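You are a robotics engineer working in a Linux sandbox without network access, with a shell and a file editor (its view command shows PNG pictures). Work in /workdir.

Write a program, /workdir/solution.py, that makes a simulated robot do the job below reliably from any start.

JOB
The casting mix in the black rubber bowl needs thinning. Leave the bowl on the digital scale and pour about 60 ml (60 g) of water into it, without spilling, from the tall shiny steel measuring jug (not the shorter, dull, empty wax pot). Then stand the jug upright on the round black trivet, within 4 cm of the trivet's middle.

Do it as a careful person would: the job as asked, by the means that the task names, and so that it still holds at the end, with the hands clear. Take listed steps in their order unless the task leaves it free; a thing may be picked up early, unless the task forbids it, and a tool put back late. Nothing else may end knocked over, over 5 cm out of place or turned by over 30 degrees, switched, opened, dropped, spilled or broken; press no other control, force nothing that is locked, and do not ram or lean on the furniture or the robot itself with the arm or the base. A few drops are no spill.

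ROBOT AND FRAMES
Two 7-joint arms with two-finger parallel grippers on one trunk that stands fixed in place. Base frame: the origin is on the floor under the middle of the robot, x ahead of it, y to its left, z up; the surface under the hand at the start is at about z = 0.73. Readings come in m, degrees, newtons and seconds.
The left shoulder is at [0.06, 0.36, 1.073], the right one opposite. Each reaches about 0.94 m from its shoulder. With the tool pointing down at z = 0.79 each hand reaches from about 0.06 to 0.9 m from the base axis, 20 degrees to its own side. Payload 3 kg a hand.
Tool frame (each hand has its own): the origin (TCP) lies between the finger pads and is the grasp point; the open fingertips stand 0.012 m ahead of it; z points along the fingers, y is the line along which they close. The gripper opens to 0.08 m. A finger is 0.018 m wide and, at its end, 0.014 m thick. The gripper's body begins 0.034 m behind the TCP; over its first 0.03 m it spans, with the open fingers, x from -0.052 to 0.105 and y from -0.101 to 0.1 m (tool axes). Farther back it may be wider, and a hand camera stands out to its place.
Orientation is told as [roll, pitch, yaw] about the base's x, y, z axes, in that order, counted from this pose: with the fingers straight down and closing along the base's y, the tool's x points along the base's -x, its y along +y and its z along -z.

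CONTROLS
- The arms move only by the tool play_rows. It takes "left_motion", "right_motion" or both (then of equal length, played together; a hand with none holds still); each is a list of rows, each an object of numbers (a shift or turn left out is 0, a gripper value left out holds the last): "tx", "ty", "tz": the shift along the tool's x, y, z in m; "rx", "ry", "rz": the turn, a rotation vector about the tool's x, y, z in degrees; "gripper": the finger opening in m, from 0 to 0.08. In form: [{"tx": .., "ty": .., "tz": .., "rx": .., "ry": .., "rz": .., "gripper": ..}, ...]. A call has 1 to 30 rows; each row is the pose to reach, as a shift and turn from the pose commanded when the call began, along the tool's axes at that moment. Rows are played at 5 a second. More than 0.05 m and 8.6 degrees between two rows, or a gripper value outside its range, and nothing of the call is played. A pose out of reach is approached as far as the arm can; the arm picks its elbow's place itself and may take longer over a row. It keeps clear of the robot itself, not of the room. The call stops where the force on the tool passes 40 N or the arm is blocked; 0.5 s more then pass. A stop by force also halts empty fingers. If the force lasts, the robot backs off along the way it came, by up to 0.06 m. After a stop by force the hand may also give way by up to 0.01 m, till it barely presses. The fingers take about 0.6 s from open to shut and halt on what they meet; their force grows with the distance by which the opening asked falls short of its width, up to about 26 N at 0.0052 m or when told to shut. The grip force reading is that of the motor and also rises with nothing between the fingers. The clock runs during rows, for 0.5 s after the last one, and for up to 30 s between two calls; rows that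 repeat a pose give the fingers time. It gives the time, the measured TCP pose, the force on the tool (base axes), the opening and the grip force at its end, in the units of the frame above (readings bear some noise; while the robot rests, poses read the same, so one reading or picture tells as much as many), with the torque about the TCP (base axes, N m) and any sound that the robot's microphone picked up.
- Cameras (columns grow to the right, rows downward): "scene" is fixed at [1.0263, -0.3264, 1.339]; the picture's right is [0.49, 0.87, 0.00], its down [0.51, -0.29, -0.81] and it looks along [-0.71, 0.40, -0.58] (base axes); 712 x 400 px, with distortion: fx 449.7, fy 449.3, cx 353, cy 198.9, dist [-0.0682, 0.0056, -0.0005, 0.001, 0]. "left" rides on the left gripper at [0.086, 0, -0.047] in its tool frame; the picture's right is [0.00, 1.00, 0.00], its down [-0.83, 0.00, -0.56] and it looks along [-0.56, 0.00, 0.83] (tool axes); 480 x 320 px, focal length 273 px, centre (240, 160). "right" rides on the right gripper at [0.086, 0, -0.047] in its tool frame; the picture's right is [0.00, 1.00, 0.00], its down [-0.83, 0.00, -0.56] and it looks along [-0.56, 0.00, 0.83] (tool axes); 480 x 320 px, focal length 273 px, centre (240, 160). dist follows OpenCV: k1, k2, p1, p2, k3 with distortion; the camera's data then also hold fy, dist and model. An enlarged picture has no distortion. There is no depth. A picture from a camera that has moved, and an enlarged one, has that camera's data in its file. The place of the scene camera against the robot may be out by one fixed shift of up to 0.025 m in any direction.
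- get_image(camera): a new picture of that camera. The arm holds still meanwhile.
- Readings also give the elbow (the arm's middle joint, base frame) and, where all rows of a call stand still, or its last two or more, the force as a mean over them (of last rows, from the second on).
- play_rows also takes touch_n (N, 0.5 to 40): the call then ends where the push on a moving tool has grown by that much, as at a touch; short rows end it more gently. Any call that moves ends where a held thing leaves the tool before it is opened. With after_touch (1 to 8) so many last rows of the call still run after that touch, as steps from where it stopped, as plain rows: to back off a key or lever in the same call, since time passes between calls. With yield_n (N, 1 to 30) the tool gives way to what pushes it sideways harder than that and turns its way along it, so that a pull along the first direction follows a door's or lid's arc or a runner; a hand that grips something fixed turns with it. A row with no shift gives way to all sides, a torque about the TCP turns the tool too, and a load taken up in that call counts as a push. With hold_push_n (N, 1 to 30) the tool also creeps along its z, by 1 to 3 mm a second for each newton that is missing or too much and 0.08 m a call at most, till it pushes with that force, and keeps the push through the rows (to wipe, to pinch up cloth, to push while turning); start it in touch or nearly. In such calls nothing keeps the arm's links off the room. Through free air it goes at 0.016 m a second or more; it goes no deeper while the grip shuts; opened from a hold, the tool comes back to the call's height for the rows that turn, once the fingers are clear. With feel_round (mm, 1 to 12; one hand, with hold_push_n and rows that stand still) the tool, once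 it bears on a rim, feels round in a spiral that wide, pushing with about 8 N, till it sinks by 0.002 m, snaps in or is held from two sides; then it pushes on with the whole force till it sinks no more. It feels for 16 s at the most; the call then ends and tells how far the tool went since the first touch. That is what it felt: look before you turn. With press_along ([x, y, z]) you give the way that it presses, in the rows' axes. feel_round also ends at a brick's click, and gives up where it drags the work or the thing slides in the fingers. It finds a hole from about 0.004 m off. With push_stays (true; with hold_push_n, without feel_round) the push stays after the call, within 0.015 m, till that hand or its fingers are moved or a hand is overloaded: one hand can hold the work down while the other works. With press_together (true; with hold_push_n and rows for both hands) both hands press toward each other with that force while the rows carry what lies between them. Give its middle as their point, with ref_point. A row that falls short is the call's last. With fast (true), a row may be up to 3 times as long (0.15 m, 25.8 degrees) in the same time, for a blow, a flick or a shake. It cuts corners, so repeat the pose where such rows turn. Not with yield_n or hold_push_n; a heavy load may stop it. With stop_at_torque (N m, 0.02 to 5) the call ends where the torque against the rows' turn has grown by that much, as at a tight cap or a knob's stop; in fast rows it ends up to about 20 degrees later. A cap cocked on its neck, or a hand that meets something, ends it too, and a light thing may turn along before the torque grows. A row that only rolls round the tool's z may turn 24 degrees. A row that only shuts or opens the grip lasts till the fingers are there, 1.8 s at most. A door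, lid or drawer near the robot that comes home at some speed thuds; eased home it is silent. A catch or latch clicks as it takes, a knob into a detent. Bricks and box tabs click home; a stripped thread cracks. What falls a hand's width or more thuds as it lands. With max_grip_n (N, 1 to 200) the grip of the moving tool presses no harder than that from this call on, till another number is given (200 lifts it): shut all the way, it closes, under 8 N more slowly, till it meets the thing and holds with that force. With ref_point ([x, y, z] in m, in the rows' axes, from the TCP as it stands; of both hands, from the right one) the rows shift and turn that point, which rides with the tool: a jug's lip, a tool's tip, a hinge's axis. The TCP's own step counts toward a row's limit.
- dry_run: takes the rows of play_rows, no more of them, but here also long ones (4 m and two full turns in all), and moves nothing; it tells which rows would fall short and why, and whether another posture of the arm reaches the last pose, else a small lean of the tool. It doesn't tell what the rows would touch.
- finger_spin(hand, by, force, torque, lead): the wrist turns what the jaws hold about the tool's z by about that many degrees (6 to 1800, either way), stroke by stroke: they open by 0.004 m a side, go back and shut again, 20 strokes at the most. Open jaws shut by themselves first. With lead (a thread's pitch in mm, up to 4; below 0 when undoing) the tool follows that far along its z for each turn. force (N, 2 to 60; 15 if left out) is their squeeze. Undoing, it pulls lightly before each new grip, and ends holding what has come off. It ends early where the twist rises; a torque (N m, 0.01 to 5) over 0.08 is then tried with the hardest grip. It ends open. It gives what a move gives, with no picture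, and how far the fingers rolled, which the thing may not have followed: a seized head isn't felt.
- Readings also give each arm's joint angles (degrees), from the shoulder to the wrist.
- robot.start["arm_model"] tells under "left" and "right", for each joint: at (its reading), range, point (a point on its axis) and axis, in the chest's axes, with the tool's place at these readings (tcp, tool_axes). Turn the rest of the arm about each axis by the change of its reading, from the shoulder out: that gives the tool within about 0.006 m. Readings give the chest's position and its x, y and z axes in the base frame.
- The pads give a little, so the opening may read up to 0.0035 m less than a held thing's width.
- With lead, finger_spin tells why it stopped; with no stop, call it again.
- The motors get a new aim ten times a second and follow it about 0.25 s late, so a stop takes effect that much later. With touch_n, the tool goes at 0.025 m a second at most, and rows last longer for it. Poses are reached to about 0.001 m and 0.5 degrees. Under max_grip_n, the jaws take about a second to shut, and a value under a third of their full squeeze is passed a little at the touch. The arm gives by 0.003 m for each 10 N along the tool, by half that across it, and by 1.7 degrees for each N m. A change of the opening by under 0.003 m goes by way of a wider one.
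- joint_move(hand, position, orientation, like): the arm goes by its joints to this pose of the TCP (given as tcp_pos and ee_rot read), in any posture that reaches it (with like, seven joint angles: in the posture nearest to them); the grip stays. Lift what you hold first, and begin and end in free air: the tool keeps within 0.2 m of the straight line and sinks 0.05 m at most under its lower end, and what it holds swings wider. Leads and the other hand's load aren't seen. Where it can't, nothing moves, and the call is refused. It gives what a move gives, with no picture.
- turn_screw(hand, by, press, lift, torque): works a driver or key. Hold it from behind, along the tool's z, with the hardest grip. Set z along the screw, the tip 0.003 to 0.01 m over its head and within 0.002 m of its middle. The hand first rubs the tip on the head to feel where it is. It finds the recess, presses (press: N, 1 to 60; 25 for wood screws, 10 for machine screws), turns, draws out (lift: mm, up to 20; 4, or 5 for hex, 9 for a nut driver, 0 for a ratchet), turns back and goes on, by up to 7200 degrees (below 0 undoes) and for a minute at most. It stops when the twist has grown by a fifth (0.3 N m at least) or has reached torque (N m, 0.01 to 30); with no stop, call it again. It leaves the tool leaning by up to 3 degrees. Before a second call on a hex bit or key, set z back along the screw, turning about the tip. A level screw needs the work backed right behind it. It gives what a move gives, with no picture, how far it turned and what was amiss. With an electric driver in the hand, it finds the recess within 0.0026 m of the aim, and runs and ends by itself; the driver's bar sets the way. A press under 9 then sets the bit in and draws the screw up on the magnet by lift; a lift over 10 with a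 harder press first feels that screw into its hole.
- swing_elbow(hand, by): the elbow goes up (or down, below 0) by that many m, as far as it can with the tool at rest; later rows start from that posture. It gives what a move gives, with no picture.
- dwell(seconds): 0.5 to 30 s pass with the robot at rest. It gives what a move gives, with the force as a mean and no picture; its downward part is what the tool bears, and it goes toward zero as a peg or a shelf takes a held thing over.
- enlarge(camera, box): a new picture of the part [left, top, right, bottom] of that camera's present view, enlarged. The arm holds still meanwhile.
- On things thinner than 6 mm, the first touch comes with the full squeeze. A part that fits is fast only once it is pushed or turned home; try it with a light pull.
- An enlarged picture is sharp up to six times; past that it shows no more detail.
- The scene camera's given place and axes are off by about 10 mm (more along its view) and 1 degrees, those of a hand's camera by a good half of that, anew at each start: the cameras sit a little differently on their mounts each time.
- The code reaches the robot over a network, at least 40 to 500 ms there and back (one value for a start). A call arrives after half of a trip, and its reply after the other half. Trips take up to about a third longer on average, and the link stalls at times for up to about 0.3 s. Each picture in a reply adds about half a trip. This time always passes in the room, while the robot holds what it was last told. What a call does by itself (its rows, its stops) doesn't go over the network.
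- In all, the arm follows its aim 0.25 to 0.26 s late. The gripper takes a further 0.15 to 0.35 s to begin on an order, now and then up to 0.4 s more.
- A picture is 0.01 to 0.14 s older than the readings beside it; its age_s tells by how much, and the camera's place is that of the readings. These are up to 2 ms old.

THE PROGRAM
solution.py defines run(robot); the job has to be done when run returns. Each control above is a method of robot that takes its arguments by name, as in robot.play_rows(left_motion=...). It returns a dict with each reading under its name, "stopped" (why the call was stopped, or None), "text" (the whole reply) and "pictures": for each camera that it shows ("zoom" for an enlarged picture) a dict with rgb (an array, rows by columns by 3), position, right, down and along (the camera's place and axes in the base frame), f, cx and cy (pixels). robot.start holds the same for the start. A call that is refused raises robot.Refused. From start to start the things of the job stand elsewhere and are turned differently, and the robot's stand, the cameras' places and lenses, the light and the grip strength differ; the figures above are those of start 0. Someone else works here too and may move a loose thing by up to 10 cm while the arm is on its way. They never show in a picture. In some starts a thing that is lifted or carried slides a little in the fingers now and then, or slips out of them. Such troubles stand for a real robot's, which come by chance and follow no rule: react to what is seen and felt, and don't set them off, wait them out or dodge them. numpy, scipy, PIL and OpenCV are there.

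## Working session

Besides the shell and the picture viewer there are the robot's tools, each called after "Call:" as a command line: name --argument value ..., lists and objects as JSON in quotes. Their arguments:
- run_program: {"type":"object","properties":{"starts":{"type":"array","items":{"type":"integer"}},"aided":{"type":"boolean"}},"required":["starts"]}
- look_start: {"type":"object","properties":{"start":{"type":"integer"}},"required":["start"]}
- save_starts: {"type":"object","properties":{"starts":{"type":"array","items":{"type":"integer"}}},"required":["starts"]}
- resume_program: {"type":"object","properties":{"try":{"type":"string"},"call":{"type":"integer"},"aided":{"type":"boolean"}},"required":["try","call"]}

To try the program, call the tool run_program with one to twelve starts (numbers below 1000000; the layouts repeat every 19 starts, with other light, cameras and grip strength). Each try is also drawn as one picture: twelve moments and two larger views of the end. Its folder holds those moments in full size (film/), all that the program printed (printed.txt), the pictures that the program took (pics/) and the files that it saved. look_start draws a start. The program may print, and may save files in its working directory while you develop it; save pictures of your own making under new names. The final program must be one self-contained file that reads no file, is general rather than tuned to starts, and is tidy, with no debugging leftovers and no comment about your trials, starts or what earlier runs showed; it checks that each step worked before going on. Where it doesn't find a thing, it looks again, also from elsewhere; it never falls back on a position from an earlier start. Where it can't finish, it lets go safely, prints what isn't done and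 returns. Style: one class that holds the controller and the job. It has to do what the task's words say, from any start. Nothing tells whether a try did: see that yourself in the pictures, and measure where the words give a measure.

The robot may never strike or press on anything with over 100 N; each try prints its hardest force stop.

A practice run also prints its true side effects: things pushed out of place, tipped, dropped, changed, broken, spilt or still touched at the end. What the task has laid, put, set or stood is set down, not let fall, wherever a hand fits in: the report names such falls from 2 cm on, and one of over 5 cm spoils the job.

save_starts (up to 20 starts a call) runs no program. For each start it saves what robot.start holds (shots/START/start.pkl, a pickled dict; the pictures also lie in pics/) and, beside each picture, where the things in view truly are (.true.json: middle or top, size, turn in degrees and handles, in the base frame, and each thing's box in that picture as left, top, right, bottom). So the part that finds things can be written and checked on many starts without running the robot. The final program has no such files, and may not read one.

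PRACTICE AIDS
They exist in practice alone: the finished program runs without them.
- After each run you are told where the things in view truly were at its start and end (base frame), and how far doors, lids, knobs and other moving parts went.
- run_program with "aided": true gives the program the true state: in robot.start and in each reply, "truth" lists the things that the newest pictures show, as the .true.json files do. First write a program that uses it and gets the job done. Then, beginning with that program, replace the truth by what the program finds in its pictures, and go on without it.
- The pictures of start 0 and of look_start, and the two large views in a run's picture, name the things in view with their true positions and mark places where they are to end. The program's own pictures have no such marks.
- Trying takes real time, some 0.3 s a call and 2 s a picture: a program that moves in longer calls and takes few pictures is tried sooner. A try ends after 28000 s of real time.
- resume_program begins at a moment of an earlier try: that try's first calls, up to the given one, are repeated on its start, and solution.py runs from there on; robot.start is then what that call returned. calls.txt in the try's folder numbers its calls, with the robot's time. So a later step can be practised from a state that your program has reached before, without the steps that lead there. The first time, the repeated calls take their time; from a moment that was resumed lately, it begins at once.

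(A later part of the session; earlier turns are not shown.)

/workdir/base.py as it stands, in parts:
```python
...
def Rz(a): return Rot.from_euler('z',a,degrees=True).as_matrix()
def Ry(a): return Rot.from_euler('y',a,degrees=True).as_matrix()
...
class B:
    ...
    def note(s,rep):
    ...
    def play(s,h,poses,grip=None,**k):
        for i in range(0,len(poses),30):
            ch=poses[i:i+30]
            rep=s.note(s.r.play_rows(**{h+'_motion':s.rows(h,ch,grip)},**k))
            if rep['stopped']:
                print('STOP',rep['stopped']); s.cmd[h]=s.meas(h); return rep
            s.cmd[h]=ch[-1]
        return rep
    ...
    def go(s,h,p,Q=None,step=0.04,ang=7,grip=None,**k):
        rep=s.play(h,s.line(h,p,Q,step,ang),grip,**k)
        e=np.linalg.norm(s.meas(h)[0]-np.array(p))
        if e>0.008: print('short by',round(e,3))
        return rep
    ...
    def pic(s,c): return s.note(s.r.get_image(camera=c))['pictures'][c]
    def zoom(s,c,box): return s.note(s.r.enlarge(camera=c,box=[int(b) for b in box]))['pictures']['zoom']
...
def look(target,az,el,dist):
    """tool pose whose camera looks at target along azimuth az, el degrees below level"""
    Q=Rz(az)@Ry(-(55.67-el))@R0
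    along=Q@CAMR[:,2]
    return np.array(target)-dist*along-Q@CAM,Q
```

Call:
run_program --starts '[0]' --aided true

```text
start 0: the program ran to its end; ended at 26 s after 21 calls; force stops 0; side effects: none; picture: runs/002_start0/film.png
truly, at the start (base frame, m): steel measuring jug middle [0.527, 0.014, 0.799], turned -178.0 degrees; rubber mixing bowl middle [0.628, -0.154, 0.803], turned 92.0 degrees; trivet top [0.337, 0.019, 0.744], turned 174.0 degrees; red jar lid middle [0.515, 0.28, 0.812], turned 70.0 degrees; stirring stick middle [0.679, 0.194, 0.804], turned -110.0 degrees; stirring stick middle [0.688, 0.207, 0.804], turned -142.0 degrees; orange jar lid middle [0.525, 0.37, 0.812], turned 82.0 degrees; stirring stick middle [0.678, 0.181, 0.804], turned -81.0 degrees; stirring stick middle [0.701, 0.212, 0.804], turned -172.0 degrees; stirring stick middle [0.683, 0.168, 0.804], turned -52.0 degrees; stirring stick middle [0.715, 0.211, 0.804], turned 159.0 degrees; stirring stick middle [0.695, 0.159, 0.804], turned -22.0 degrees; stirring stick middle [0.726, 0.203, 0.804], turned 130.0 degrees; stirring stick middle [0.709, 0.157, 0.804], turned 7.0 degrees; stirring stick middle [0.732, 0.189, 0.804], turned 99.0 degrees; stirring stick middle [0.731, 0.175, 0.804], turned 69.0 degrees
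truly, at the end (base frame, m): steel measuring jug middle [0.527, 0.014, 0.799], turned -178.0 degrees; rubber mixing bowl middle [0.628, -0.154, 0.803], turned 92.0 degrees; trivet top [0.337, 0.019, 0.744], turned 174.0 degrees; ribbed scale mat middle [0.626, -0.155, 0.758], turned 92.0 degrees; unit button middle [0.719, -0.198, 0.751], slid to -0.0 (shut 0.0, open 0.001); digital scale middle [0.655, -0.153, 0.743], turned 92.0 degrees; timer button middle [0.735, -0.194, 0.748], slid to -0.0 (shut 0.0, open 0.001); tare button middle [0.716, -0.103, 0.751], slid to -0.0 (shut 0.0, open 0.001); power button middle [0.732, -0.106, 0.748], slid to -0.0 (shut 0.0, open 0.001); yellow pigment cap middle [0.73, -0.465, 0.825], turned 100.0 degrees; yellow jar lid middle [0.42, 0.315, 0.812], turned 65.0 degrees; green jar lid middle [0.43, 0.405, 0.812], turned 90.0 degrees; orange jar lid middle [0.525, 0.37, 0.812], turned 82.0 degrees; red jar lid middle [0.515, 0.28, 0.812], turned 70.0 degrees; red pigment cap middle [0.645, -0.515, 0.825], turned 125.0 degrees; blue jar lid middle [0.32, 0.36, 0.812], turned 75.0 degrees
truly, parts that move: timer button slides from 0 (shut) to 1 (open) mm: -0 at the start, -0 to -0 on the way, -0 at the end; tare button slides from 0 (shut) to 1 (open) mm: -0 at the start, -0 to -0 on the way, -0 at the end; power button slides from 0 (shut) to 1 (open) mm: -0 at the start, -0 to -0 on the way, -0 at the end; unit button slides from 0 (shut) to 1 (open) mm: -0 at the start, -0 to -0 on the way, -0 at the end
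.0001, -0.0001, 1.0]]
[]
time: 12.1
left_tcp_pos: [0.5281, 0.2458, 0.9291]
left_ee_rot: [0.1, -36.0, -90.0]
left_contact_force: [0.2, -0.1, 0.0]
left_wrist_torque: [0.0, 0.04, -0.01]
left_gripper_width: 0.0802
left_grasp_force: 0.2
left_joint angles: [8.6, 3.3, -3.7, 139.7, 53.0, 47.4, -125.7]
left_elbow: [0.1602, 0.35, 1.3831]
right_tcp_pos: [0.5603, -0.3071, 1.147]
right_ee_rot: [0.0, 0.0, 0.0]
right_contact_force: [-0.4, 0.6, -0.3]
right_wrist_torque: [-0.01, -0.02, 0.0]
right_gripper_width: 0.0802
right_grasp_force: 0.1
right_joint angles: [1.7, -10.3, 4.0, 119.0, 0.8, 71.3, 5.4]
right_elbow: [0.0831, -0.3523, 1.4]
left joints allow a turn about the tool's z of: [80.0, -240.0]
chest position: [0.0001, 0.0003, 1.073]
chest axes: [[1.0, 0.0001, -0.0001], [-0.0001, 1.0, -0.0002], [0.0001, 0.0002, 1.0]]
[]
short by 0.046
short by 0.042
time: 25.9
left_tcp_pos: [0.4503, 0.3501, 1.1511]
left_ee_rot: [0.3, 0.0, 0.0]
left_contact_force: [0.4, -0.1, -1.1]
left_mean force: [-0.01, 0.09, 0.1]
left_wrist_torque: [-0.01, -0.02, -0.04]
left_gripper_width: 0.0802
left_grasp_force: 0.1
left_joint angles: [-14.8, -31.5, 13.6, 136.8, 7.0, 74.1, -5.1]
left_elbow: [-0.0301, 0.3178, 1.3837]
right_tcp_pos: [0.6392, -0.2101, 1.0191]
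right_ee_rot: [-4.3, 10.2, 44.1]
right_contact_force: [-0.2, -0.2, 0.3]
right_mean force: [-0.08, 0.04, -0.03]
right_wrist_torque: [0.0, -0.01, 0.0]
right_gripper_width: 0.0802
right_grasp_force: 0.1
right_joint angles: [6.6, 15.6, 11.3, 104.9, -12.3, 67.6, -21.3]
right_elbow: [0.2175, -0.3266, 1.3568]
chest position: [0.0, 0.0001, 1.073]
chest axes: [[1.0, 0.0, 0.0], [0.0, 1.0, 0.0], [0.0, 0.0, 1.0]]
dict_keys(['steel measuring jug', 'rubber mixing bowl', 'trivet', 'red jar lid', 'stirring stick', 'orange jar lid', 'ribbed scale mat', 'yellow jar lid', 'wax pellet jar', 'pillar candle mould', 'green jar lid', 'blue jar lid', 'purple jar lid', 'red pigment cap', 'yellow pigment cap', 'wax pouring pot', 'timer button', 'tare button', 'power button', 'digital scale', 'unit button'])
{'name': 'digital scale', 'centre': [0.655, -0.153, 0.743], 'size': [0.126, 0.19, 0.026], 'yaw': 92.0, 'tilt': 0, 'foot_top_z': [0.73, 0.756]}
{'name': 'unit button', 'centre': [0.719, -0.198, 0.751], 'handles': [[0.72, -0.198, 0.752]], 'moves': 'slides', 'axis': [-0.2, -0.01, -0.98], 'now': -0.0, 'shut_open': [0.0, 0.001]}
{'name': 'ribbed scale mat', 'centre': [0.626, -0.155, 0.758], 'size': [0.126, 0.129, 0.002], 'yaw': 92.0, 'tilt': 0, 'foot_top_z': [0.756, 0.759]}
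```

```bash
cd /workdir; ls runs/002_start0 runs/002_start0/pics; head -c 2500 runs/002_start0/printed.txt; cat runs/002_start0/calls.txt | cut -c1-150
cat > mont.py <<'EOF'
import sys,cv2,numpy as np
def mont(files,out,cols=3,w=480,label=True):
    ims=[]
    for f in files:
        im=cv2.imread(f) if isinstance(f,str) else f
        im=cv2.resize(im,(w,int(im.shape[0]*w/im.shape[1])),interpolation=cv2.INTER_AREA if im.shape[1]>w else cv2.INTER_CUBIC)
        if label and isinstance(f,str): cv2.putText(im,f.split('/')[-1][:-4] if 'runs/' not in f else f.split('/')[1]+' '+f.split('/')[-1][:-4],(4,14),0,0.45,(0,0,255),1)
        ims.append(im)
    h=max(i.shape[0] for i in ims)
    ims=[cv2.copyMakeBorder(i,0,h-i.shape[0],0,0,0) for i in ims]
    while len(ims)%cols: ims.append(np.zeros_like(ims[0]))
    cv2.imwrite(out,np.vstack([np.hstack(ims[k:k+cols]) for k in range(0,len(ims),cols)]))
if __name__=='__main__':
    mont(sys.argv[4:],sys.argv[1],int(sys.argv[2]),int(sys.argv[3]))
EOF
python3 mont.py v/a.png 3 480 $(ls runs/002_start0/pics/*.png | grep -v /000_)
```

```text
runs/002_start0:
calls.txt
film
film.png
pics
printed.txt
solution.py

runs/002_start0/pics:
000_left.json
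000_left.png
000_right.json
000_right.png
000_scene.json
000_scene.png
001_zoom.json
001_zoom.png
003_left.json
003_left.png
004_zoom.json
004_zoom.png
007_left.json
007_left.png
008_zoom.json
008_zoom.png
010_left.json
010_left.png
011_zoom.json
011_zoom.png
013_left.json
013_left.png
015_zoom.json
015_zoom.png
019_right.json
019_right.png
020_zoom.json
020_zoom.png
022_right.json
022_right.png
023_zoom.json
023_zoom.png
[{'name': 'steel measuring jug', 'centre': [0.527, 0.014, 0.799], 'size': [0.155, 0.107, 0.138], 'yaw': -178.0, 'tilt': 0, 'foot_top_z': [0.73, 0.868], 'handles': [[0.452, 0.011, 0.81]]}, {'name': 'rubber mixing bowl', 'centre': [0.628, -0.154, 0.803], 'size': [0.132, 0.132, 0.088], 'yaw': 92.0, 'ti
{'position': array([ 1.0263, -0.3264,  1.339 ]), 'right': array([0.4898, 0.8719, 0.    ]), 'down': array([ 0.5098, -0.2864, -0.8112]), 'along': array([-0.7073,  0.3973, -0.5848]), 'f': 1478.4, 'cx': 259.8, 'cy': 42.5, 'age_s': 0.09, 'rgb': (398, 712, 3)}
time: 3.1
left_tcp_pos: [0.5716, 0.0144, 1.0639]
left_ee_rot: [-0.2, 34.3, -0.2]
left_contact_force: [-0.6, -0.9, 0.1]
left_wrist_torque: [-0.01, 0.04, 0.01]
left_gripper_width: 0.0802
left_grasp_force: 0.0
left_joint angles: [19.8, 35.2, 12.5, 68.7, 10.7, 106.1, 32.1]
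left_elbow: [0.2863, 0.2578, 1.2848]
right_tcp_pos: [0.56, -0.3077, 1.1473]
right_ee_rot: [0.0, 0.0, 0.0]
right_contact_force: [0.2, -0.9, -0.1]
right_wrist_torque: [0.01, 0.02, 0.03]
right_gripper_width: 0.0802
right_grasp_force: 0.1
right_joint angles: [1.7, -10.4, 4.0, 119.0, 0.8, 71.4, 5.4]
right_elbow: [0.0825, -0.3567, 1.3984]
left joints allow a turn about the tool's z of: [270.0, -90.0]
chest position: [0.0, 0.0001, 1.073]
chest axes: [[1.0, 0.0, 0.0], [0.0, 1.0, 0.0], [0.0, 0.0, 1.0]]
[]
time: 7.1
left_tcp_pos: [0.4683, 0.0725, 1.0309]
left_ee_rot: [-0.1, 4.4, -45.0]
left_contact_force: [-0.1, -0.7, -0.1]
left_wrist_torque: [-0.01, 0.01, 0.0]
left_gripper_width: 0.0802
left_grasp_force: 0.1
left_joint angles: [18.8, -3.5, 16.4, 127.8, 0.4, 59.9, -10.1]
left_elbow: [0.1092, 0.3179, 1.3924]
right_tcp_pos: [0.56, -0.3077, 1.1472]
right_ee_rot: [0.0, 0.0, 0.0]
right_contact_force: [0.5, 0.7, -0.2]
right_wrist_torque: [0.01, -0.05, 0.01]
right_gripper_width: 0.0802
right_grasp_force: 0.1
right_joint angles: [1.7, -10.3, 4.0, 119.0, 0.8, 71.3, 5.4]
right_elbow: [0.0825, -0.3567, 1.3984]
left joints allow a turn about the tool's z of: [200.0, -130.0]
chest position: [-0.0001, 0.0002, 1.073]
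chest axes: [[1.0, 0.0, 0.0001], [0.0, 1.0, 0.0], [-0.0001, 0.0, 1.0]]
[]
time: 10.0
left_tcp_pos: [0.5275, 0.1708, 0.9886]
left_ee_rot: [0.2, -15.7, -90.0]
left_contact_force: [0.4, -0.7, -0.2]
left_wrist_torque: [0.02, -0.04, 0.03]
left_gripper_width: 0.0802
left_grasp_force: 0.0
left_joint angles: [14.8, -2.9, 3.9, 136.7, 22.3, 43.0, -87.2]
left_elbow: [0.1238, 0.3392, 1.3926]
right_tcp_pos: [0.56, -0.3079, 1.1472]
right_ee_rot: [0.0, 0.0, 0.0]
right_cont1 0.1 s enlarge
2 3.1 s play_rows
3 3.3 s get_image
4 3.6 s enlarge
5 7.1 s play_rows
6 7.3 s get_image
7 7.6 s enlarge
8 10.0 s play_rows
9 10.2 s get_image
10 10.5 s enlarge
11 12.1 s play_rows
12 12.3 s get_image
13 12.7 s enlarge
14 16.3 s play_rows
15 18.5 s play_rows
16 18.7 s get_image
17 19.0 s enlarge
18 21.5 s play_rows
19 21.7 s get_image
20 22.1 s enlarge
21 25.9 s dwell
```

View /workdir/v/a.png

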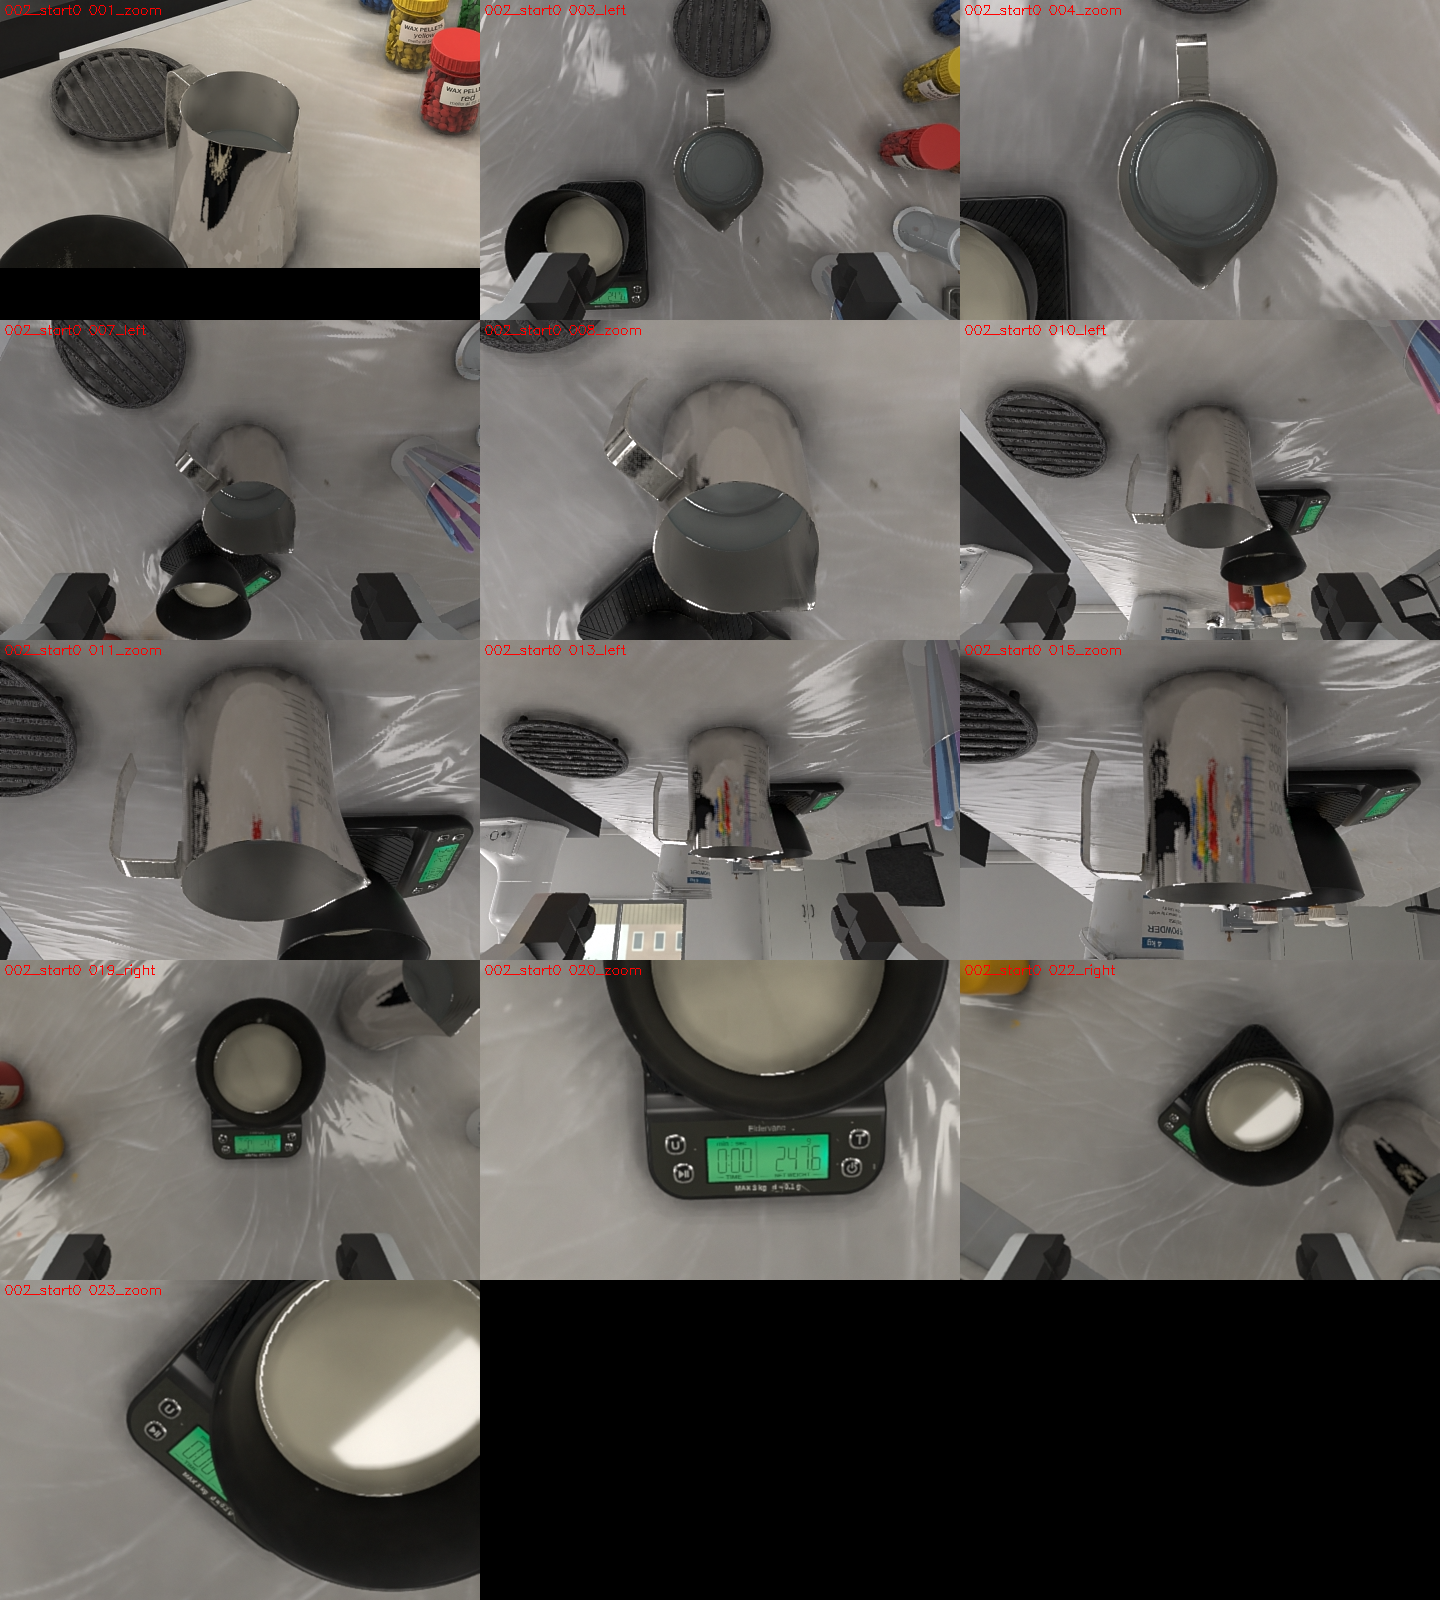

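```bash
cd /workdir; cat > tools.py <<'EOF'
import numpy as np, cv2, json
def load(f):
    c=json.load(open(f+'.json')); c={k:(np.array(v) if isinstance(v,list) else v) for k,v in c.items()}
    c['rgb']=cv2.imread(f+'.png')[:,:,::-1].copy(); return c
def proj(c,P):
    d=np.asarray(P,float)-c['position']; z=d@c['along']; x=d@c['right']/z; y=d@c['down']/z
    if 'dist' in c:
        k=c['dist']; r2=x*x+y*y; g=1+k[0]*r2+k[1]*r2*r2; x,y=x*g,y*g
    return np.stack([c['cx']+c['f']*x,c['cy']+c.get('fy',c['f'])*y],-1)
def ortho(c,O,U,V,ur,vr,res=0.0002,grid=0.01):
    us=np.arange(ur[0],ur[1],res); vs=np.arange(vr[1],vr[0],-res)
    P=np.array(O)+us[None,:,None]*np.array(U)+vs[:,None,None]*np.array(V)
    m=proj(c,P).astype(np.float32)
    im=cv2.remap(c['rgb'][:,:,::-1].copy(),m[...,0],m[...,1],cv2.INTER_CUBIC)
    if grid:
        for u in np.arange(np.ceil(ur[0]/grid),ur[1]/grid):
            x=int(round((u*grid-ur[0])/res)); im[::4,min(x,im.shape[1]-1)]=(0,255,255); cv2.putText(im,'%d'%(u*grid*1000),(x+1,10),0,0.35,(0,0,255))
        for v in np.arange(np.ceil(vr[0]/grid),vr[1]/grid):
            y=int(round((vr[1]-v*grid)/res)); im[min(y,im.shape[0]-1),::4]=(0,255,255); cv2.putText(im,'%d'%(v*grid*1000),(1,y-1),0,0.35,(0,0,255))
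    return im
EOF
python3 -c "
from tools import *
a=np.radians(-178); U=[np.cos(a),np.sin(a),0]; W=[-np.sin(a),np.cos(a),0]
i1=ortho(load('runs/002_start0/pics/015_zoom'),[0.527,0.014,0.73],U,[0,0,1],(-0.08,0.1),(-0.01,0.16),0.00025)
i2=ortho(load('runs/002_start0/pics/004_zoom'),[0.527,0.014,0.868],U,W,(-0.08,0.1),(-0.085,0.085),0.00025)
cv2.imwrite('v/a.png',np.hstack([i1[:680],i2[:680]]))
"
```

```text
(no output)
```

View /workdir/v/a.png

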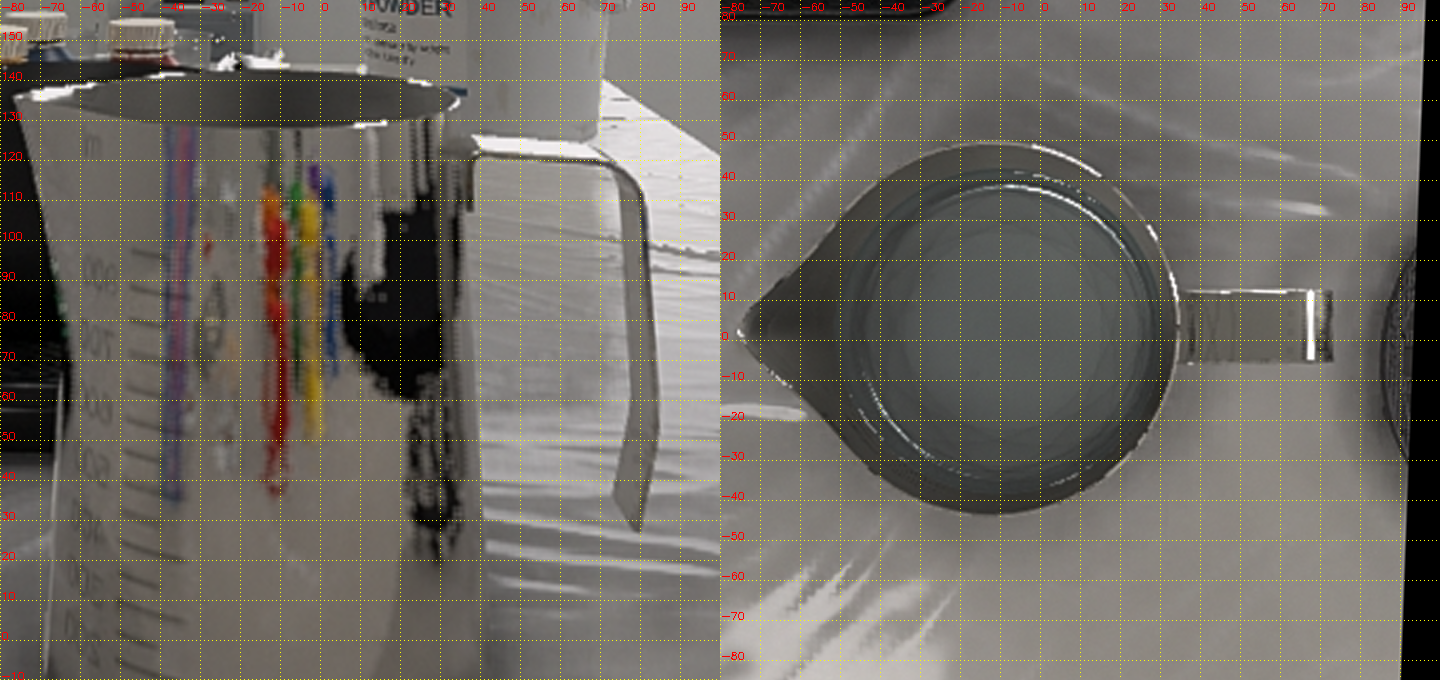

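```bash
cd /workdir; cat > exp2.py <<'EOF'
def frame(y,z):
    y=np.array(y,float);z=np.array(z,float); return np.stack([np.cross(y,z),y,z],1)
def run(robot):
    b=B(robot); H='left'; up=np.array([0,0,1.])
    def jug():
        b.pic('scene'); j=b.truth['steel measuring jug']; a=np.radians(j['yaw']); h=np.array([np.cos(a),np.sin(a),0])
        return np.array([*j['centre'][:2],0.73])-0.0125*h,h
    def state(tag):
        rep=b.note(robot.dwell(seconds=2)); c=b.pic('scene'); j=b.truth['steel measuring jug']
        print(tag,j['centre'],j['yaw'],j['tilt'],j['foot_top_z'],'F',rep[H+'_mean force'],'T',rep[H+'_wrist_torque'],'w',rep[H+'_gripper_width'],rep[H+'_grasp_force'],rep[H+'_tcp_pos'],rep[H+'_ee_rot'])
    def test(name,p,Q,op,back=0.06):
        print('==',name)
        pre=p-back*Q[:,2]
        b.go(H,[pre[0],pre[1],1.0],Q,grip=op); b.go(H,pre,Q); b.go(H,p,Q,step=0.01); state('at')
        b.play(H,[b.cmd[H]]*4,grip=0.0); state('shut')
        b.go(H,p+0.012*up,step=0.003); state('lift12')
        b.go(H,p+0.024*up,step=0.003); state('lift24'); 
        u=proj(robot.start['pictures']['scene'],p-0.03*up); b.zoom('scene',[u[0]-90,u[1]-70,u[0]+90,u[1]+70]); b.pic(H)
        robot.dwell(seconds=10); state('later')
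        b.go(H,p,step=0.003); b.play(H,[b.cmd[H]]*4,grip=op); b.go(H,pre,step=0.02); b.go(H,[pre[0],pre[1],1.0]); 
    A,h=jug(); t=np.cross(up,h)
    test('top',A+0.066*h+0.119*up,frame(-t,-up),0.04)
    A,h=jug(); r=Rz(-30)@h
    test('rim',A+0.047*r+0.120*up,frame(-r,-up),0.03)
    A,h=jug(); t=np.cross(up,h); z=-(np.cos(np.radians(45))*h+np.sin(np.radians(45))*up)
    test('corner45',A+0.083*h+0.115*up,frame(-t,z),0.04)
    A,h=jug(); t=np.cross(up,h); z=-(np.cos(np.radians(20))*h+np.sin(np.radians(20))*up)
    test('bar',A+0.087*h+0.09*up,frame(-t,z),0.04)
EOF
cat base.py exp2.py > solution.py
```

```text
(no output)
```

Call:
run_program --starts '[0]' --aided true

```text
start 0: the program ran to its end; ended at 185 s after 96 calls; force stops 0; side effects: none; picture: runs/003_start0/film.png
truly, at the start (base frame, m): steel measuring jug middle [0.527, 0.014, 0.799], turned -178.0 degrees; rubber mixing bowl middle [0.628, -0.154, 0.803], turned 92.0 degrees; trivet top [0.337, 0.019, 0.744], turned 174.0 degrees; red jar lid middle [0.515, 0.28, 0.812], turned 70.0 degrees; stirring stick middle [0.679, 0.194, 0.804], turned -110.0 degrees; stirring stick middle [0.688, 0.207, 0.804], turned -142.0 degrees; orange jar lid middle [0.525, 0.37, 0.812], turned 82.0 degrees; stirring stick middle [0.678, 0.181, 0.804], turned -81.0 degrees; stirring stick middle [0.701, 0.212, 0.804], turned -172.0 degrees; stirring stick middle [0.683, 0.168, 0.804], turned -52.0 degrees; stirring stick middle [0.715, 0.211, 0.804], turned 159.0 degrees; stirring stick middle [0.695, 0.159, 0.804], turned -22.0 degrees; stirring stick middle [0.726, 0.203, 0.804], turned 130.0 degrees; stirring stick middle [0.709, 0.157, 0.804], turned 7.0 degrees; stirring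 stick middle [0.732, 0.189, 0.804], turned 99.0 degrees; stirring stick middle [0.731, 0.175, 0.804], turned 69.0 degrees
truly, at the end (base frame, m): steel measuring jug middle [0.523, 0.014, 0.799], turned -180.0 degrees; rubber mixing bowl middle [0.628, -0.154, 0.803], turned 92.0 degrees; trivet top [0.337, 0.019, 0.744], turned 174.0 degrees; trivet middle [0.337, 0.019, 0.737], turned 174.0 degrees; red jar lid middle [0.515, 0.28, 0.812], turned 70.0 degrees; red pigment cap middle [0.645, -0.515, 0.825], turned 125.0 degrees; yellow jar lid middle [0.42, 0.315, 0.812], turned 65.0 degrees; yellow pigment cap middle [0.73, -0.465, 0.825], turned 100.0 degrees; stirring stick middle [0.683, 0.168, 0.804], turned -52.0 degrees; wax pellet jar middle [0.515, 0.28, 0.773], turned 70.0 degrees; stirring stick middle [0.678, 0.181, 0.804], turned -81.0 degrees; ribbed scale mat middle [0.626, -0.155, 0.758], turned 92.0 degrees; stirring stick middle [0.695, 0.159, 0.804], turned -22.0 degrees; wax pellet jar middle [0.42, 0.315, 0.773], turned 65.0 degrees; stirring stick middle [0.679, 0.194, 0.804], turned -110.0 degrees; stirring stick middle [0.709, 0.157, 0.804], turned 7.0 degrees
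truly, parts that move: tare button slides from 0 (shut) to 1 (open) mm: -0 at the start, -0 to -0 on the way, -0 at the end
0.66, -0.05, -6.47] T [-0.06, 0.16, -0.04] w 0.0189 25.9 [0.4732, 0.0114, 0.8709] [0.1, 0.2, 1.9]
== rim
at [0.527, 0.013, 0.799] -178.0 0 [0.73, 0.868] F [0.05, 0.13, 0.03] T [0.02, -0.01, 0.03] w 0.0301 0.1 [0.4983, 0.0355, 0.8508] [-0.1, -0.1, -118.0]
shut [0.523, 0.014, 0.799] -180.0 1 [0.729, 0.87] F [-0.2, 0.46, 0.88] T [0.17, 0.44, -0.03] w 0.0048 26.0 [0.498, 0.0357, 0.8511] [-0.9, -0.1, -118.0]
lift12 [0.524, 0.013, 0.811] 180.0 2 [0.739, 0.883] F [-0.05, -0.17, -8.56] T [0.2, 0.34, 0.0] w 0.0042 25.6 [0.4981, 0.0354, 0.8622] [-0.1, -0.1, -118.0]
lift24 [0.523, 0.014, 0.822] 180.0 2 [0.75, 0.894] F [0.1, -0.11, -8.73] T [0.2, 0.38, 0.02] w 0.0042 26.0 [0.4978, 0.0364, 0.8729] [-0.1, -0.1, -118.0]
later [0.523, 0.014, 0.822] -180.0 2 [0.75, 0.895] F [0.22, 0.26, -8.64] T [0.2, 0.39, 0.01] w 0.0042 25.5 [0.4978, 0.0364, 0.8729] [-0.1, -0.1, -118.0]
== corner45
at [0.524, 0.014, 0.799] -180.0 0 [0.73, 0.868] F [0.15, -0.01, -0.03] T [0.02, 0.0, -0.02] w 0.0407 0.1 [0.4537, 0.0142, 0.8439] [-0.1, -45.1, 0.0]
shut [0.524, 0.014, 0.799] 180.0 0 [0.73, 0.868] F [-0.79, 0.48, 0.21] T [0.06, -0.21, 0.06] w 0.0194 25.8 [0.4536, 0.0143, 0.844] [0.1, -45.4, -0.1]
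lift12 [0.52, 0.014, 0.805] 180.0 5 [0.729, 0.88] F [0.84, -0.1, -5.17] T [0.01, 0.17, 0.02] w 0.0194 26.3 [0.4534, 0.0137, 0.856] [-0.1, -44.8, 0.0]
lift24 [0.514, 0.014, 0.81] 180.0 11 [0.727, 0.892] F [0.67, -0.28, -4.95] T [-0.07, 0.12, -0.04] w 0.0194 25.7 [0.4537, 0.0148, 0.8677] [-0.2, -44.9, 0.0]
later [0.514, 0.014, 0.81] 180.0 11 [0.727, 0.892] F [0.56, -0.23, -4.67] T [-0.06, 0.11, -0.03] w 0.0194 26.0 [0.4537, 0.0148, 0.8677] [-0.1, -44.8, 0.0]
== bar
short by 0.063
short by 0.064
at [0.523, 0.014, 0.799] -180.0 0 [0.73, 0.868] F [-0.02, -0.03, -0.13] T [0.02, 0.01, 0.03] w 0.0398 0.0 [0.4476, 0.014, 0.8836] [0.1, -70.0, -0.1]
shut [0.523, 0.014, 0.799] -180.0 0 [0.73, 0.868] F [-0.02, 0.22, 0.05] T [0.01, -0.01, 0.0] w 0.0 20.0 [0.4476, 0.014, 0.8836] [0.1, -70.0, -0.1]
short by 0.064
lift12 [0.523, 0.014, 0.799] -180.0 0 [0.73, 0.868] F [-0.03, 0.14, -0.01] T [0.02, -0.02, 0.04] w 0.0 20.4 [0.4477, 0.0134, 0.8959] [0.2, -70.0, -0.1]
short by 0.065
lift24 [0.523, 0.014, 0.799] -180.0 0 [0.73, 0.868] F [-0.11, -0.16, 0.03] T [-0.02, 0.0, -0.01] w 0.0 20.4 [0.448, 0.0137, 0.9084] [0.1, -70.0, -0.1]
later [0.523, 0.014, 0.799] -180.0 0 [0.73, 0.868] F [0.01, -0.08, -0.15] T [-0.03, 0.01, 0.0] w 0.0 20.3 [0.448, 0.0137, 0.9084] [0.2, -70.0, -0.1]
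short by 0.064
short by 0.064
short by 0.064
```

```bash
cd /workdir; head -7 runs/003_start0/printed.txt; P=runs/003_start0/pics; Z=$(ls $P/*zoom.png | head -3); L=$(ls $P/*left.png | grep -v /000_ | head -3); python3 mont.py v/a.png 3 480 $Z $L
```

```text
== top
at [0.527, 0.014, 0.799] -178.0 0 [0.73, 0.868] F [-0.06, 0.12, 0.08] T [0.0, -0.01, 0.02] w 0.04 0.0 [0.4728, 0.012, 0.8487] [0.1, -0.1, 1.9]
shut [0.527, 0.014, 0.799] -178.0 0 [0.73, 0.868] F [-0.18, 0.15, -0.06] T [0.01, -0.03, 0.11] w 0.0187 26.1 [0.4728, 0.0121, 0.8487] [0.1, -0.1, 2.1]
lift12 [0.522, 0.014, 0.804] -178.0 5 [0.729, 0.88] F [-0.11, -0.13, -5.11] T [0.01, 0.14, -0.01] w 0.0189 26.0 [0.4732, 0.0125, 0.8589] [0.1, 0.3, 1.9]
lift24 [0.515, 0.013, 0.811] -178.0 12 [0.727, 0.894] F [0.33, -0.26, -6.57] T [-0.02, 0.19, -0.01] w 0.0189 26.3 [0.4731, 0.0113, 0.8708] [0.1, 0.3, 1.9]
later [0.515, 0.013, 0.811] -178.0 12 [0.727, 0.894] F [0.66, -0.05, -6.47] T [-0.06, 0.16, -0.04] w 0.0189 25.9 [0.4732, 0.0114, 0.8709] [0.1, 0.2, 1.9]
== rim
```

View /workdir/v/a.png

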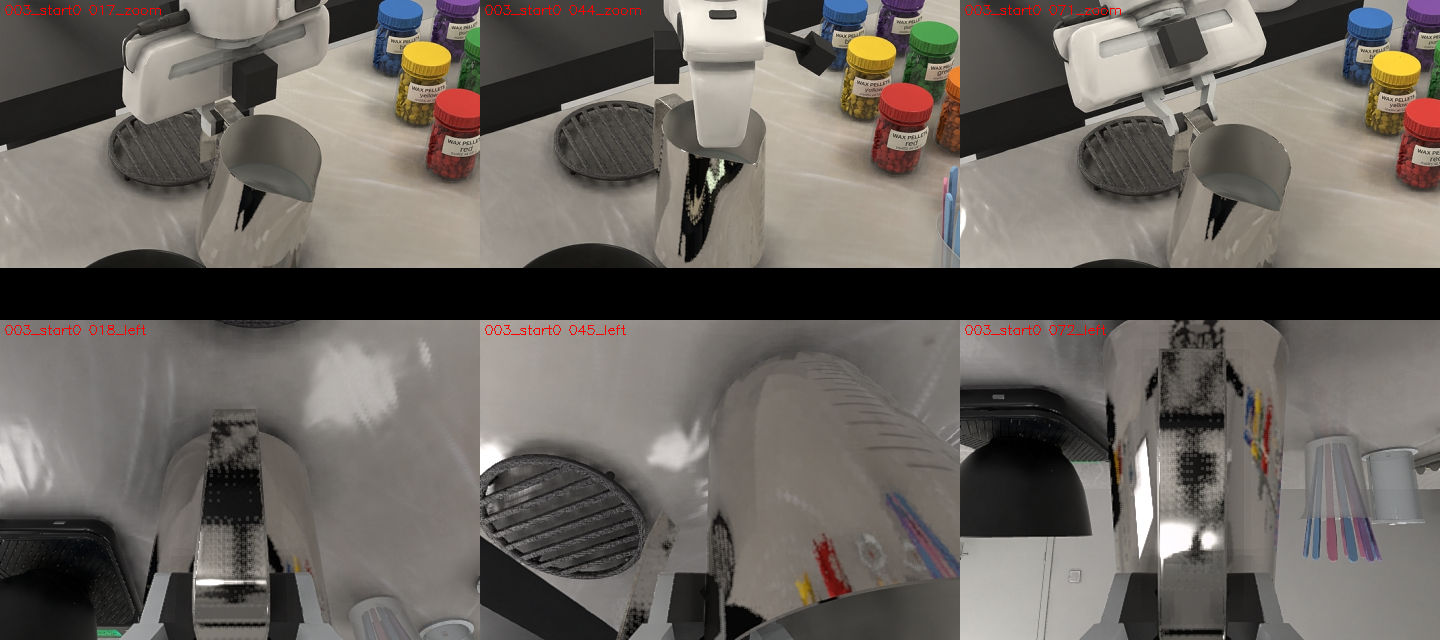

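```bash
cd /workdir; cat > exp3.py <<'EOF'
def frame(y,z):
    y=np.array(y,float);z=np.array(z,float); return np.stack([np.cross(y,z),y,z],1)
def run(robot):
    b=B(robot); H='right'; O='left'; up=np.array([0,0,1.])
    def jug():
        b.pic('scene'); j=b.truth['steel measuring jug']; a=np.radians(j['yaw']); h=np.array([np.cos(a),np.sin(a),0])
        return np.array([*j['centre'][:2],0.73])-0.0125*h,h
    def state(tag,sec=1):
        rep=b.note(robot.dwell(seconds=sec)); c=b.pic('scene'); j=b.truth['steel measuring jug']
        print(tag,rep['time'],j['centre'],j['yaw'],j['tilt'],j['foot_top_z'],'F',rep[H+'_mean force'],'T',rep[H+'_wrist_torque'],'w',rep[H+'_gripper_width'],rep[H+'_grasp_force'],rep[H+'_tcp_pos'],rep[H+'_ee_rot'],{k:v for k,v in j.items() if k not in ('name','centre','size','yaw','tilt','foot_top_z','handles','box')},rep.get('sound'))
    Bw=np.array([*b.truth['rubber mixing bowl']['centre'][:2],0.846])
    D=Bw+[0.099,0.003,-0.096]
    p,Q=look(D,-80,50,0.45); b.go(O,p+[0,0.08,0.03],Q)
    A,h=jug(); Q=frame(h,-up); p=A+0.067*h+0.110*up
    b.go(H,[p[0],p[1],1.0],Q,grip=0.075); b.go(H,p+0.05*up); b.go(H,p,step=0.01); state('at'); b.pic(H)
    b.play(H,[b.cmd[H]]*4,grip=0.0); state('shut'); b.pic(H)
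    b.go(H,p+0.024*up,step=0.004); state('lift24',5); b.pic(H)
    tip=A-0.0645*h+0.138*up; off=Q.T@(tip-p); Rj=Q
    phi0=np.degrees(np.arctan2(-h[1],-h[0])); phi=-55
    def pose(th,back,hi):
        d=Rz(phi)@[1,0,0]; Qn=Rz(phi)@Ry(th)@Rz(-phi0)@Q
        return Bw-back*d+hi*up-Qn@off,Qn
    rows=b.rows(H,[pose(0,0.085,0.06),pose(30,0.05,0.055),pose(60,0.02,0.045),pose(90,-0.2,0.045)]); rep=robot.dry_run(right_motion=rows); print({k:v for k,v in rep.items()})
    b.go(H,*pose(0,0.085,0.06),step=0.01,ang=4); state('pre')
    b.go(H,*pose(20,0.055,0.06),step=0.01,ang=2); state('20')
    b.go(H,*pose(40,0.025,0.055),step=0.01,ang=2); state('40')
    p_,Q_=look(D,-80,50,0.45); b.go(O,p_,Q_)
    c=b.pic(O); u=proj(c,D); box=[u[0]-40,u[1]-27,u[0]+40,u[1]+27]
    for th in np.arange(42,52.1,1):
        b.go(H,*pose(th,0.022,0.052),step=0.01,ang=0.5); b.zoom(O,box); state('%.1f'%th,2); b.zoom(O,box)
        if th in (46,50): b.pic(O); b.pic(H)
    print({k:v for k,v in b.truth['rubber mixing bowl'].items()})
    b.go(H,*pose(40,0.025,0.055),step=0.01,ang=3); b.zoom(O,box); state('40')
    b.go(H,*pose(20,0.055,0.06),step=0.01,ang=3); 
    b.go(H,*pose(0,0.085,0.06),step=0.01,ang=3); state('post',5); b.zoom(O,box)
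    b.go(O,[0.5,0.35,1.15])
    T=np.array(b.truth['trivet'].get('top',[0.337,0.019,0.744])); Qn=Q
    pt=T+0.067*h+0.110*up
    b.go(H,pt+0.02*up,Qn,step=0.012,ang=4); state('over'); b.pic(H)
    rep=b.go(H,pt-0.01*up,step=0.003,touch_n=5); state('down'); print(rep['text'][:300])
    b.play(H,[b.cmd[H]]*4,grip=0.07); b.go(H,b.cmd[H][0]+0.1*up,step=0.02); state('end')
EOF
cat base.py exp3.py > solution.py
```

```text
(no output)
```

Call:
run_program --starts '[0]' --aided true

```text
start 0: the program ran to its end; ended at 133 s after 108 calls; force stops 0; side effects: none; picture: runs/004_start0/film.png
truly, at the start (base frame, m): steel measuring jug middle [0.527, 0.014, 0.799], turned -178.0 degrees; rubber mixing bowl middle [0.628, -0.154, 0.803], turned 92.0 degrees; trivet top [0.337, 0.019, 0.744], turned 174.0 degrees; red jar lid middle [0.515, 0.28, 0.812], turned 70.0 degrees; stirring stick middle [0.679, 0.194, 0.804], turned -110.0 degrees; stirring stick middle [0.688, 0.207, 0.804], turned -142.0 degrees; orange jar lid middle [0.525, 0.37, 0.812], turned 82.0 degrees; stirring stick middle [0.678, 0.181, 0.804], turned -81.0 degrees; stirring stick middle [0.701, 0.212, 0.804], turned -172.0 degrees; stirring stick middle [0.683, 0.168, 0.804], turned -52.0 degrees; stirring stick middle [0.715, 0.211, 0.804], turned 159.0 degrees; stirring stick middle [0.695, 0.159, 0.804], turned -22.0 degrees; stirring stick middle [0.726, 0.203, 0.804], turned 130.0 degrees; stirring stick middle [0.709, 0.157, 0.804], turned 7.0 degrees; stirring stick middle [0.732, 0.189, 0.804], turned 99.0 degrees; stirring stick middle [0.731, 0.175, 0.804], turned 69.0 degrees
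truly, at the end (base frame, m): steel measuring jug middle [0.324, 0.018, 0.813], turned -178.0 degrees; rubber mixing bowl middle [0.628, -0.154, 0.803], turned 92.0 degrees; trivet middle [0.337, 0.019, 0.737], turned 174.0 degrees; orange jar lid middle [0.525, 0.37, 0.812], turned 82.0 degrees; red jar lid middle [0.515, 0.28, 0.812], turned 70.0 degrees; yellow jar lid middle [0.42, 0.315, 0.812], turned 65.0 degrees; green jar lid middle [0.43, 0.405, 0.812], turned 90.0 degrees; blue jar lid middle [0.32, 0.36, 0.812], turned 75.0 degrees; wax pellet jar middle [0.42, 0.315, 0.773], turned 65.0 degrees; wax pellet jar middle [0.525, 0.37, 0.773], turned 82.0 degrees; purple jar lid middle [0.33, 0.45, 0.812], turned 80.0 degrees; wax pellet jar middle [0.515, 0.28, 0.773], turned 70.0 degrees; wax pouring pot middle [0.507, 0.6, 0.848], turned 55.0 degrees; wax pellet jar middle [0.43, 0.405, 0.773], turned 90.0 degrees; wax pellet jar middle [0.32, 0.36, 0.773], turned 75.0 degrees; pillar candle mould middle [0.635, 0.31, 0.78], turned 90.0 degrees
truly, parts that move: tare button slides from 0 (shut) to 1 (open) mm: -0 at the start, -0 to -0 on the way, -0 at the end; power button slides from 0 (shut) to 1 (open) mm: -0 at the start, -0 to -0 on the way, -0 at the end
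.552, -0.0445, 0.973] [46.1, -0.1, 35.0] {} None
47.0 72.3 [0.556, -0.052, 0.909] 125.0 44 [0.805, 1.013] F [-0.15, -0.03, -8.64] T [0.05, -0.02, 0.0] w 0.0471 24.4 [0.5517, -0.0454, 0.9746] [46.7, 0.1, 35.0] {} None
48.0 77.3 [0.556, -0.052, 0.911] 125.0 45 [0.807, 1.015] F [-0.26, 0.2, -8.32] T [0.03, 0.03, -0.01] w 0.0471 24.5 [0.5529, -0.0475, 0.977] [48.0, 0.1, 34.9] {} None
49.0 82.2 [0.556, -0.053, 0.913] 125.0 46 [0.809, 1.017] F [0.14, 0.02, -8.34] T [0.01, 0.0, 0.01] w 0.047 24.3 [0.5537, -0.0489, 0.9793] [49.0, 0.1, 35.0] {} None
50.0 87.1 [0.557, -0.052, 0.915] 125.0 47 [0.811, 1.019] F [-0.11, 0.05, -8.56] T [0.02, -0.02, 0.05] w 0.047 24.0 [0.5549, -0.0497, 0.9809] [50.1, 0.1, 35.0] {} None
51.0 92.5 [0.556, -0.053, 0.917] 125.0 48 [0.813, 1.021] F [-0.08, 0.07, -8.71] T [0.02, 0.01, -0.02] w 0.047 24.6 [0.5548, -0.0504, 0.9828] [50.8, -0.1, 35.0] {} None
52.0 97.3 [0.558, -0.053, 0.918] 125.0 49 [0.814, 1.022] F [0.02, -0.01, -8.36] T [-0.02, 0.01, -0.02] w 0.047 24.3 [0.5569, -0.0516, 0.9843] [52.0, 0.0, 35.0] {} None
{'name': 'rubber mixing bowl', 'centre': [0.628, -0.154, 0.803], 'size': [0.132, 0.132, 0.088], 'yaw': 92.0, 'tilt': 0, 'foot_top_z': [0.759, 0.846]}
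40 101.6 [0.554, -0.049, 0.9] 125.0 37 [0.798, 1.002] F [-0.04, 0.22, -8.41] T [0.1, 0.07, -0.01] w 0.047 24.0 [0.5459, -0.0364, 0.9642] [40.2, 0.0, 34.9] {} None
post 111.9 [0.534, -0.02, 0.839] 125.0 3 [0.766, 0.912] F [0.16, -0.17, -8.31] T [0.47, 0.32, -0.02] w 0.047 24.2 [0.504, 0.0234, 0.8787] [-0.1, -0.1, 35.1] {} None
over 121.9 [0.323, 0.018, 0.833] -178.0 3 [0.761, 0.906] F [0.27, -0.05, -8.2] T [-0.04, 0.59, 0.0] w 0.047 24.6 [0.27, 0.0165, 0.8732] [0.0, 0.0, 92.1] {} None
STOP stopped in row 9 (right hand): the force on the tool changed by as much as was asked; the commanded pose now lies on the row's line, as far along as the tool got
short by 0.011
down 126.7 [0.322, 0.018, 0.815] -178.0 3 [0.742, 0.888] F [0.19, 0.33, -5.56] T [0.06, 0.53, 0.02] w 0.047 23.9 [0.2697, 0.0161, 0.8546] [-0.1, 0.0, 92.1] {} None
time: 125.0
left_tcp_pos: [0.5, 0.3488, 1.1506]
left_ee_rot: [0.0, -5.7, -80.0]
left_contact_force: [0.3, -0.2, 0.4]
left_wrist_torque: [-0.03, -0.02, 0.02]
left_gripper_width: 0.0802
left_grasp_force: 0.1
left_joint angles: [-0.8, -22.1, 0.0, 130.3, 5.9, 70.9, -82.7]
left_elbow: [0.0182, 0.3575, 1.
end 132.4 [0.324, 0.018, 0.813] -178.0 0 [0.744, 0.882] F [0.25, -0.05, 0.09] T [-0.02, -0.02, 0.0] w 0.0702 0.1 [0.2704, 0.0161, 0.9545] [-0.1, 0.0, 92.1] {} None
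```

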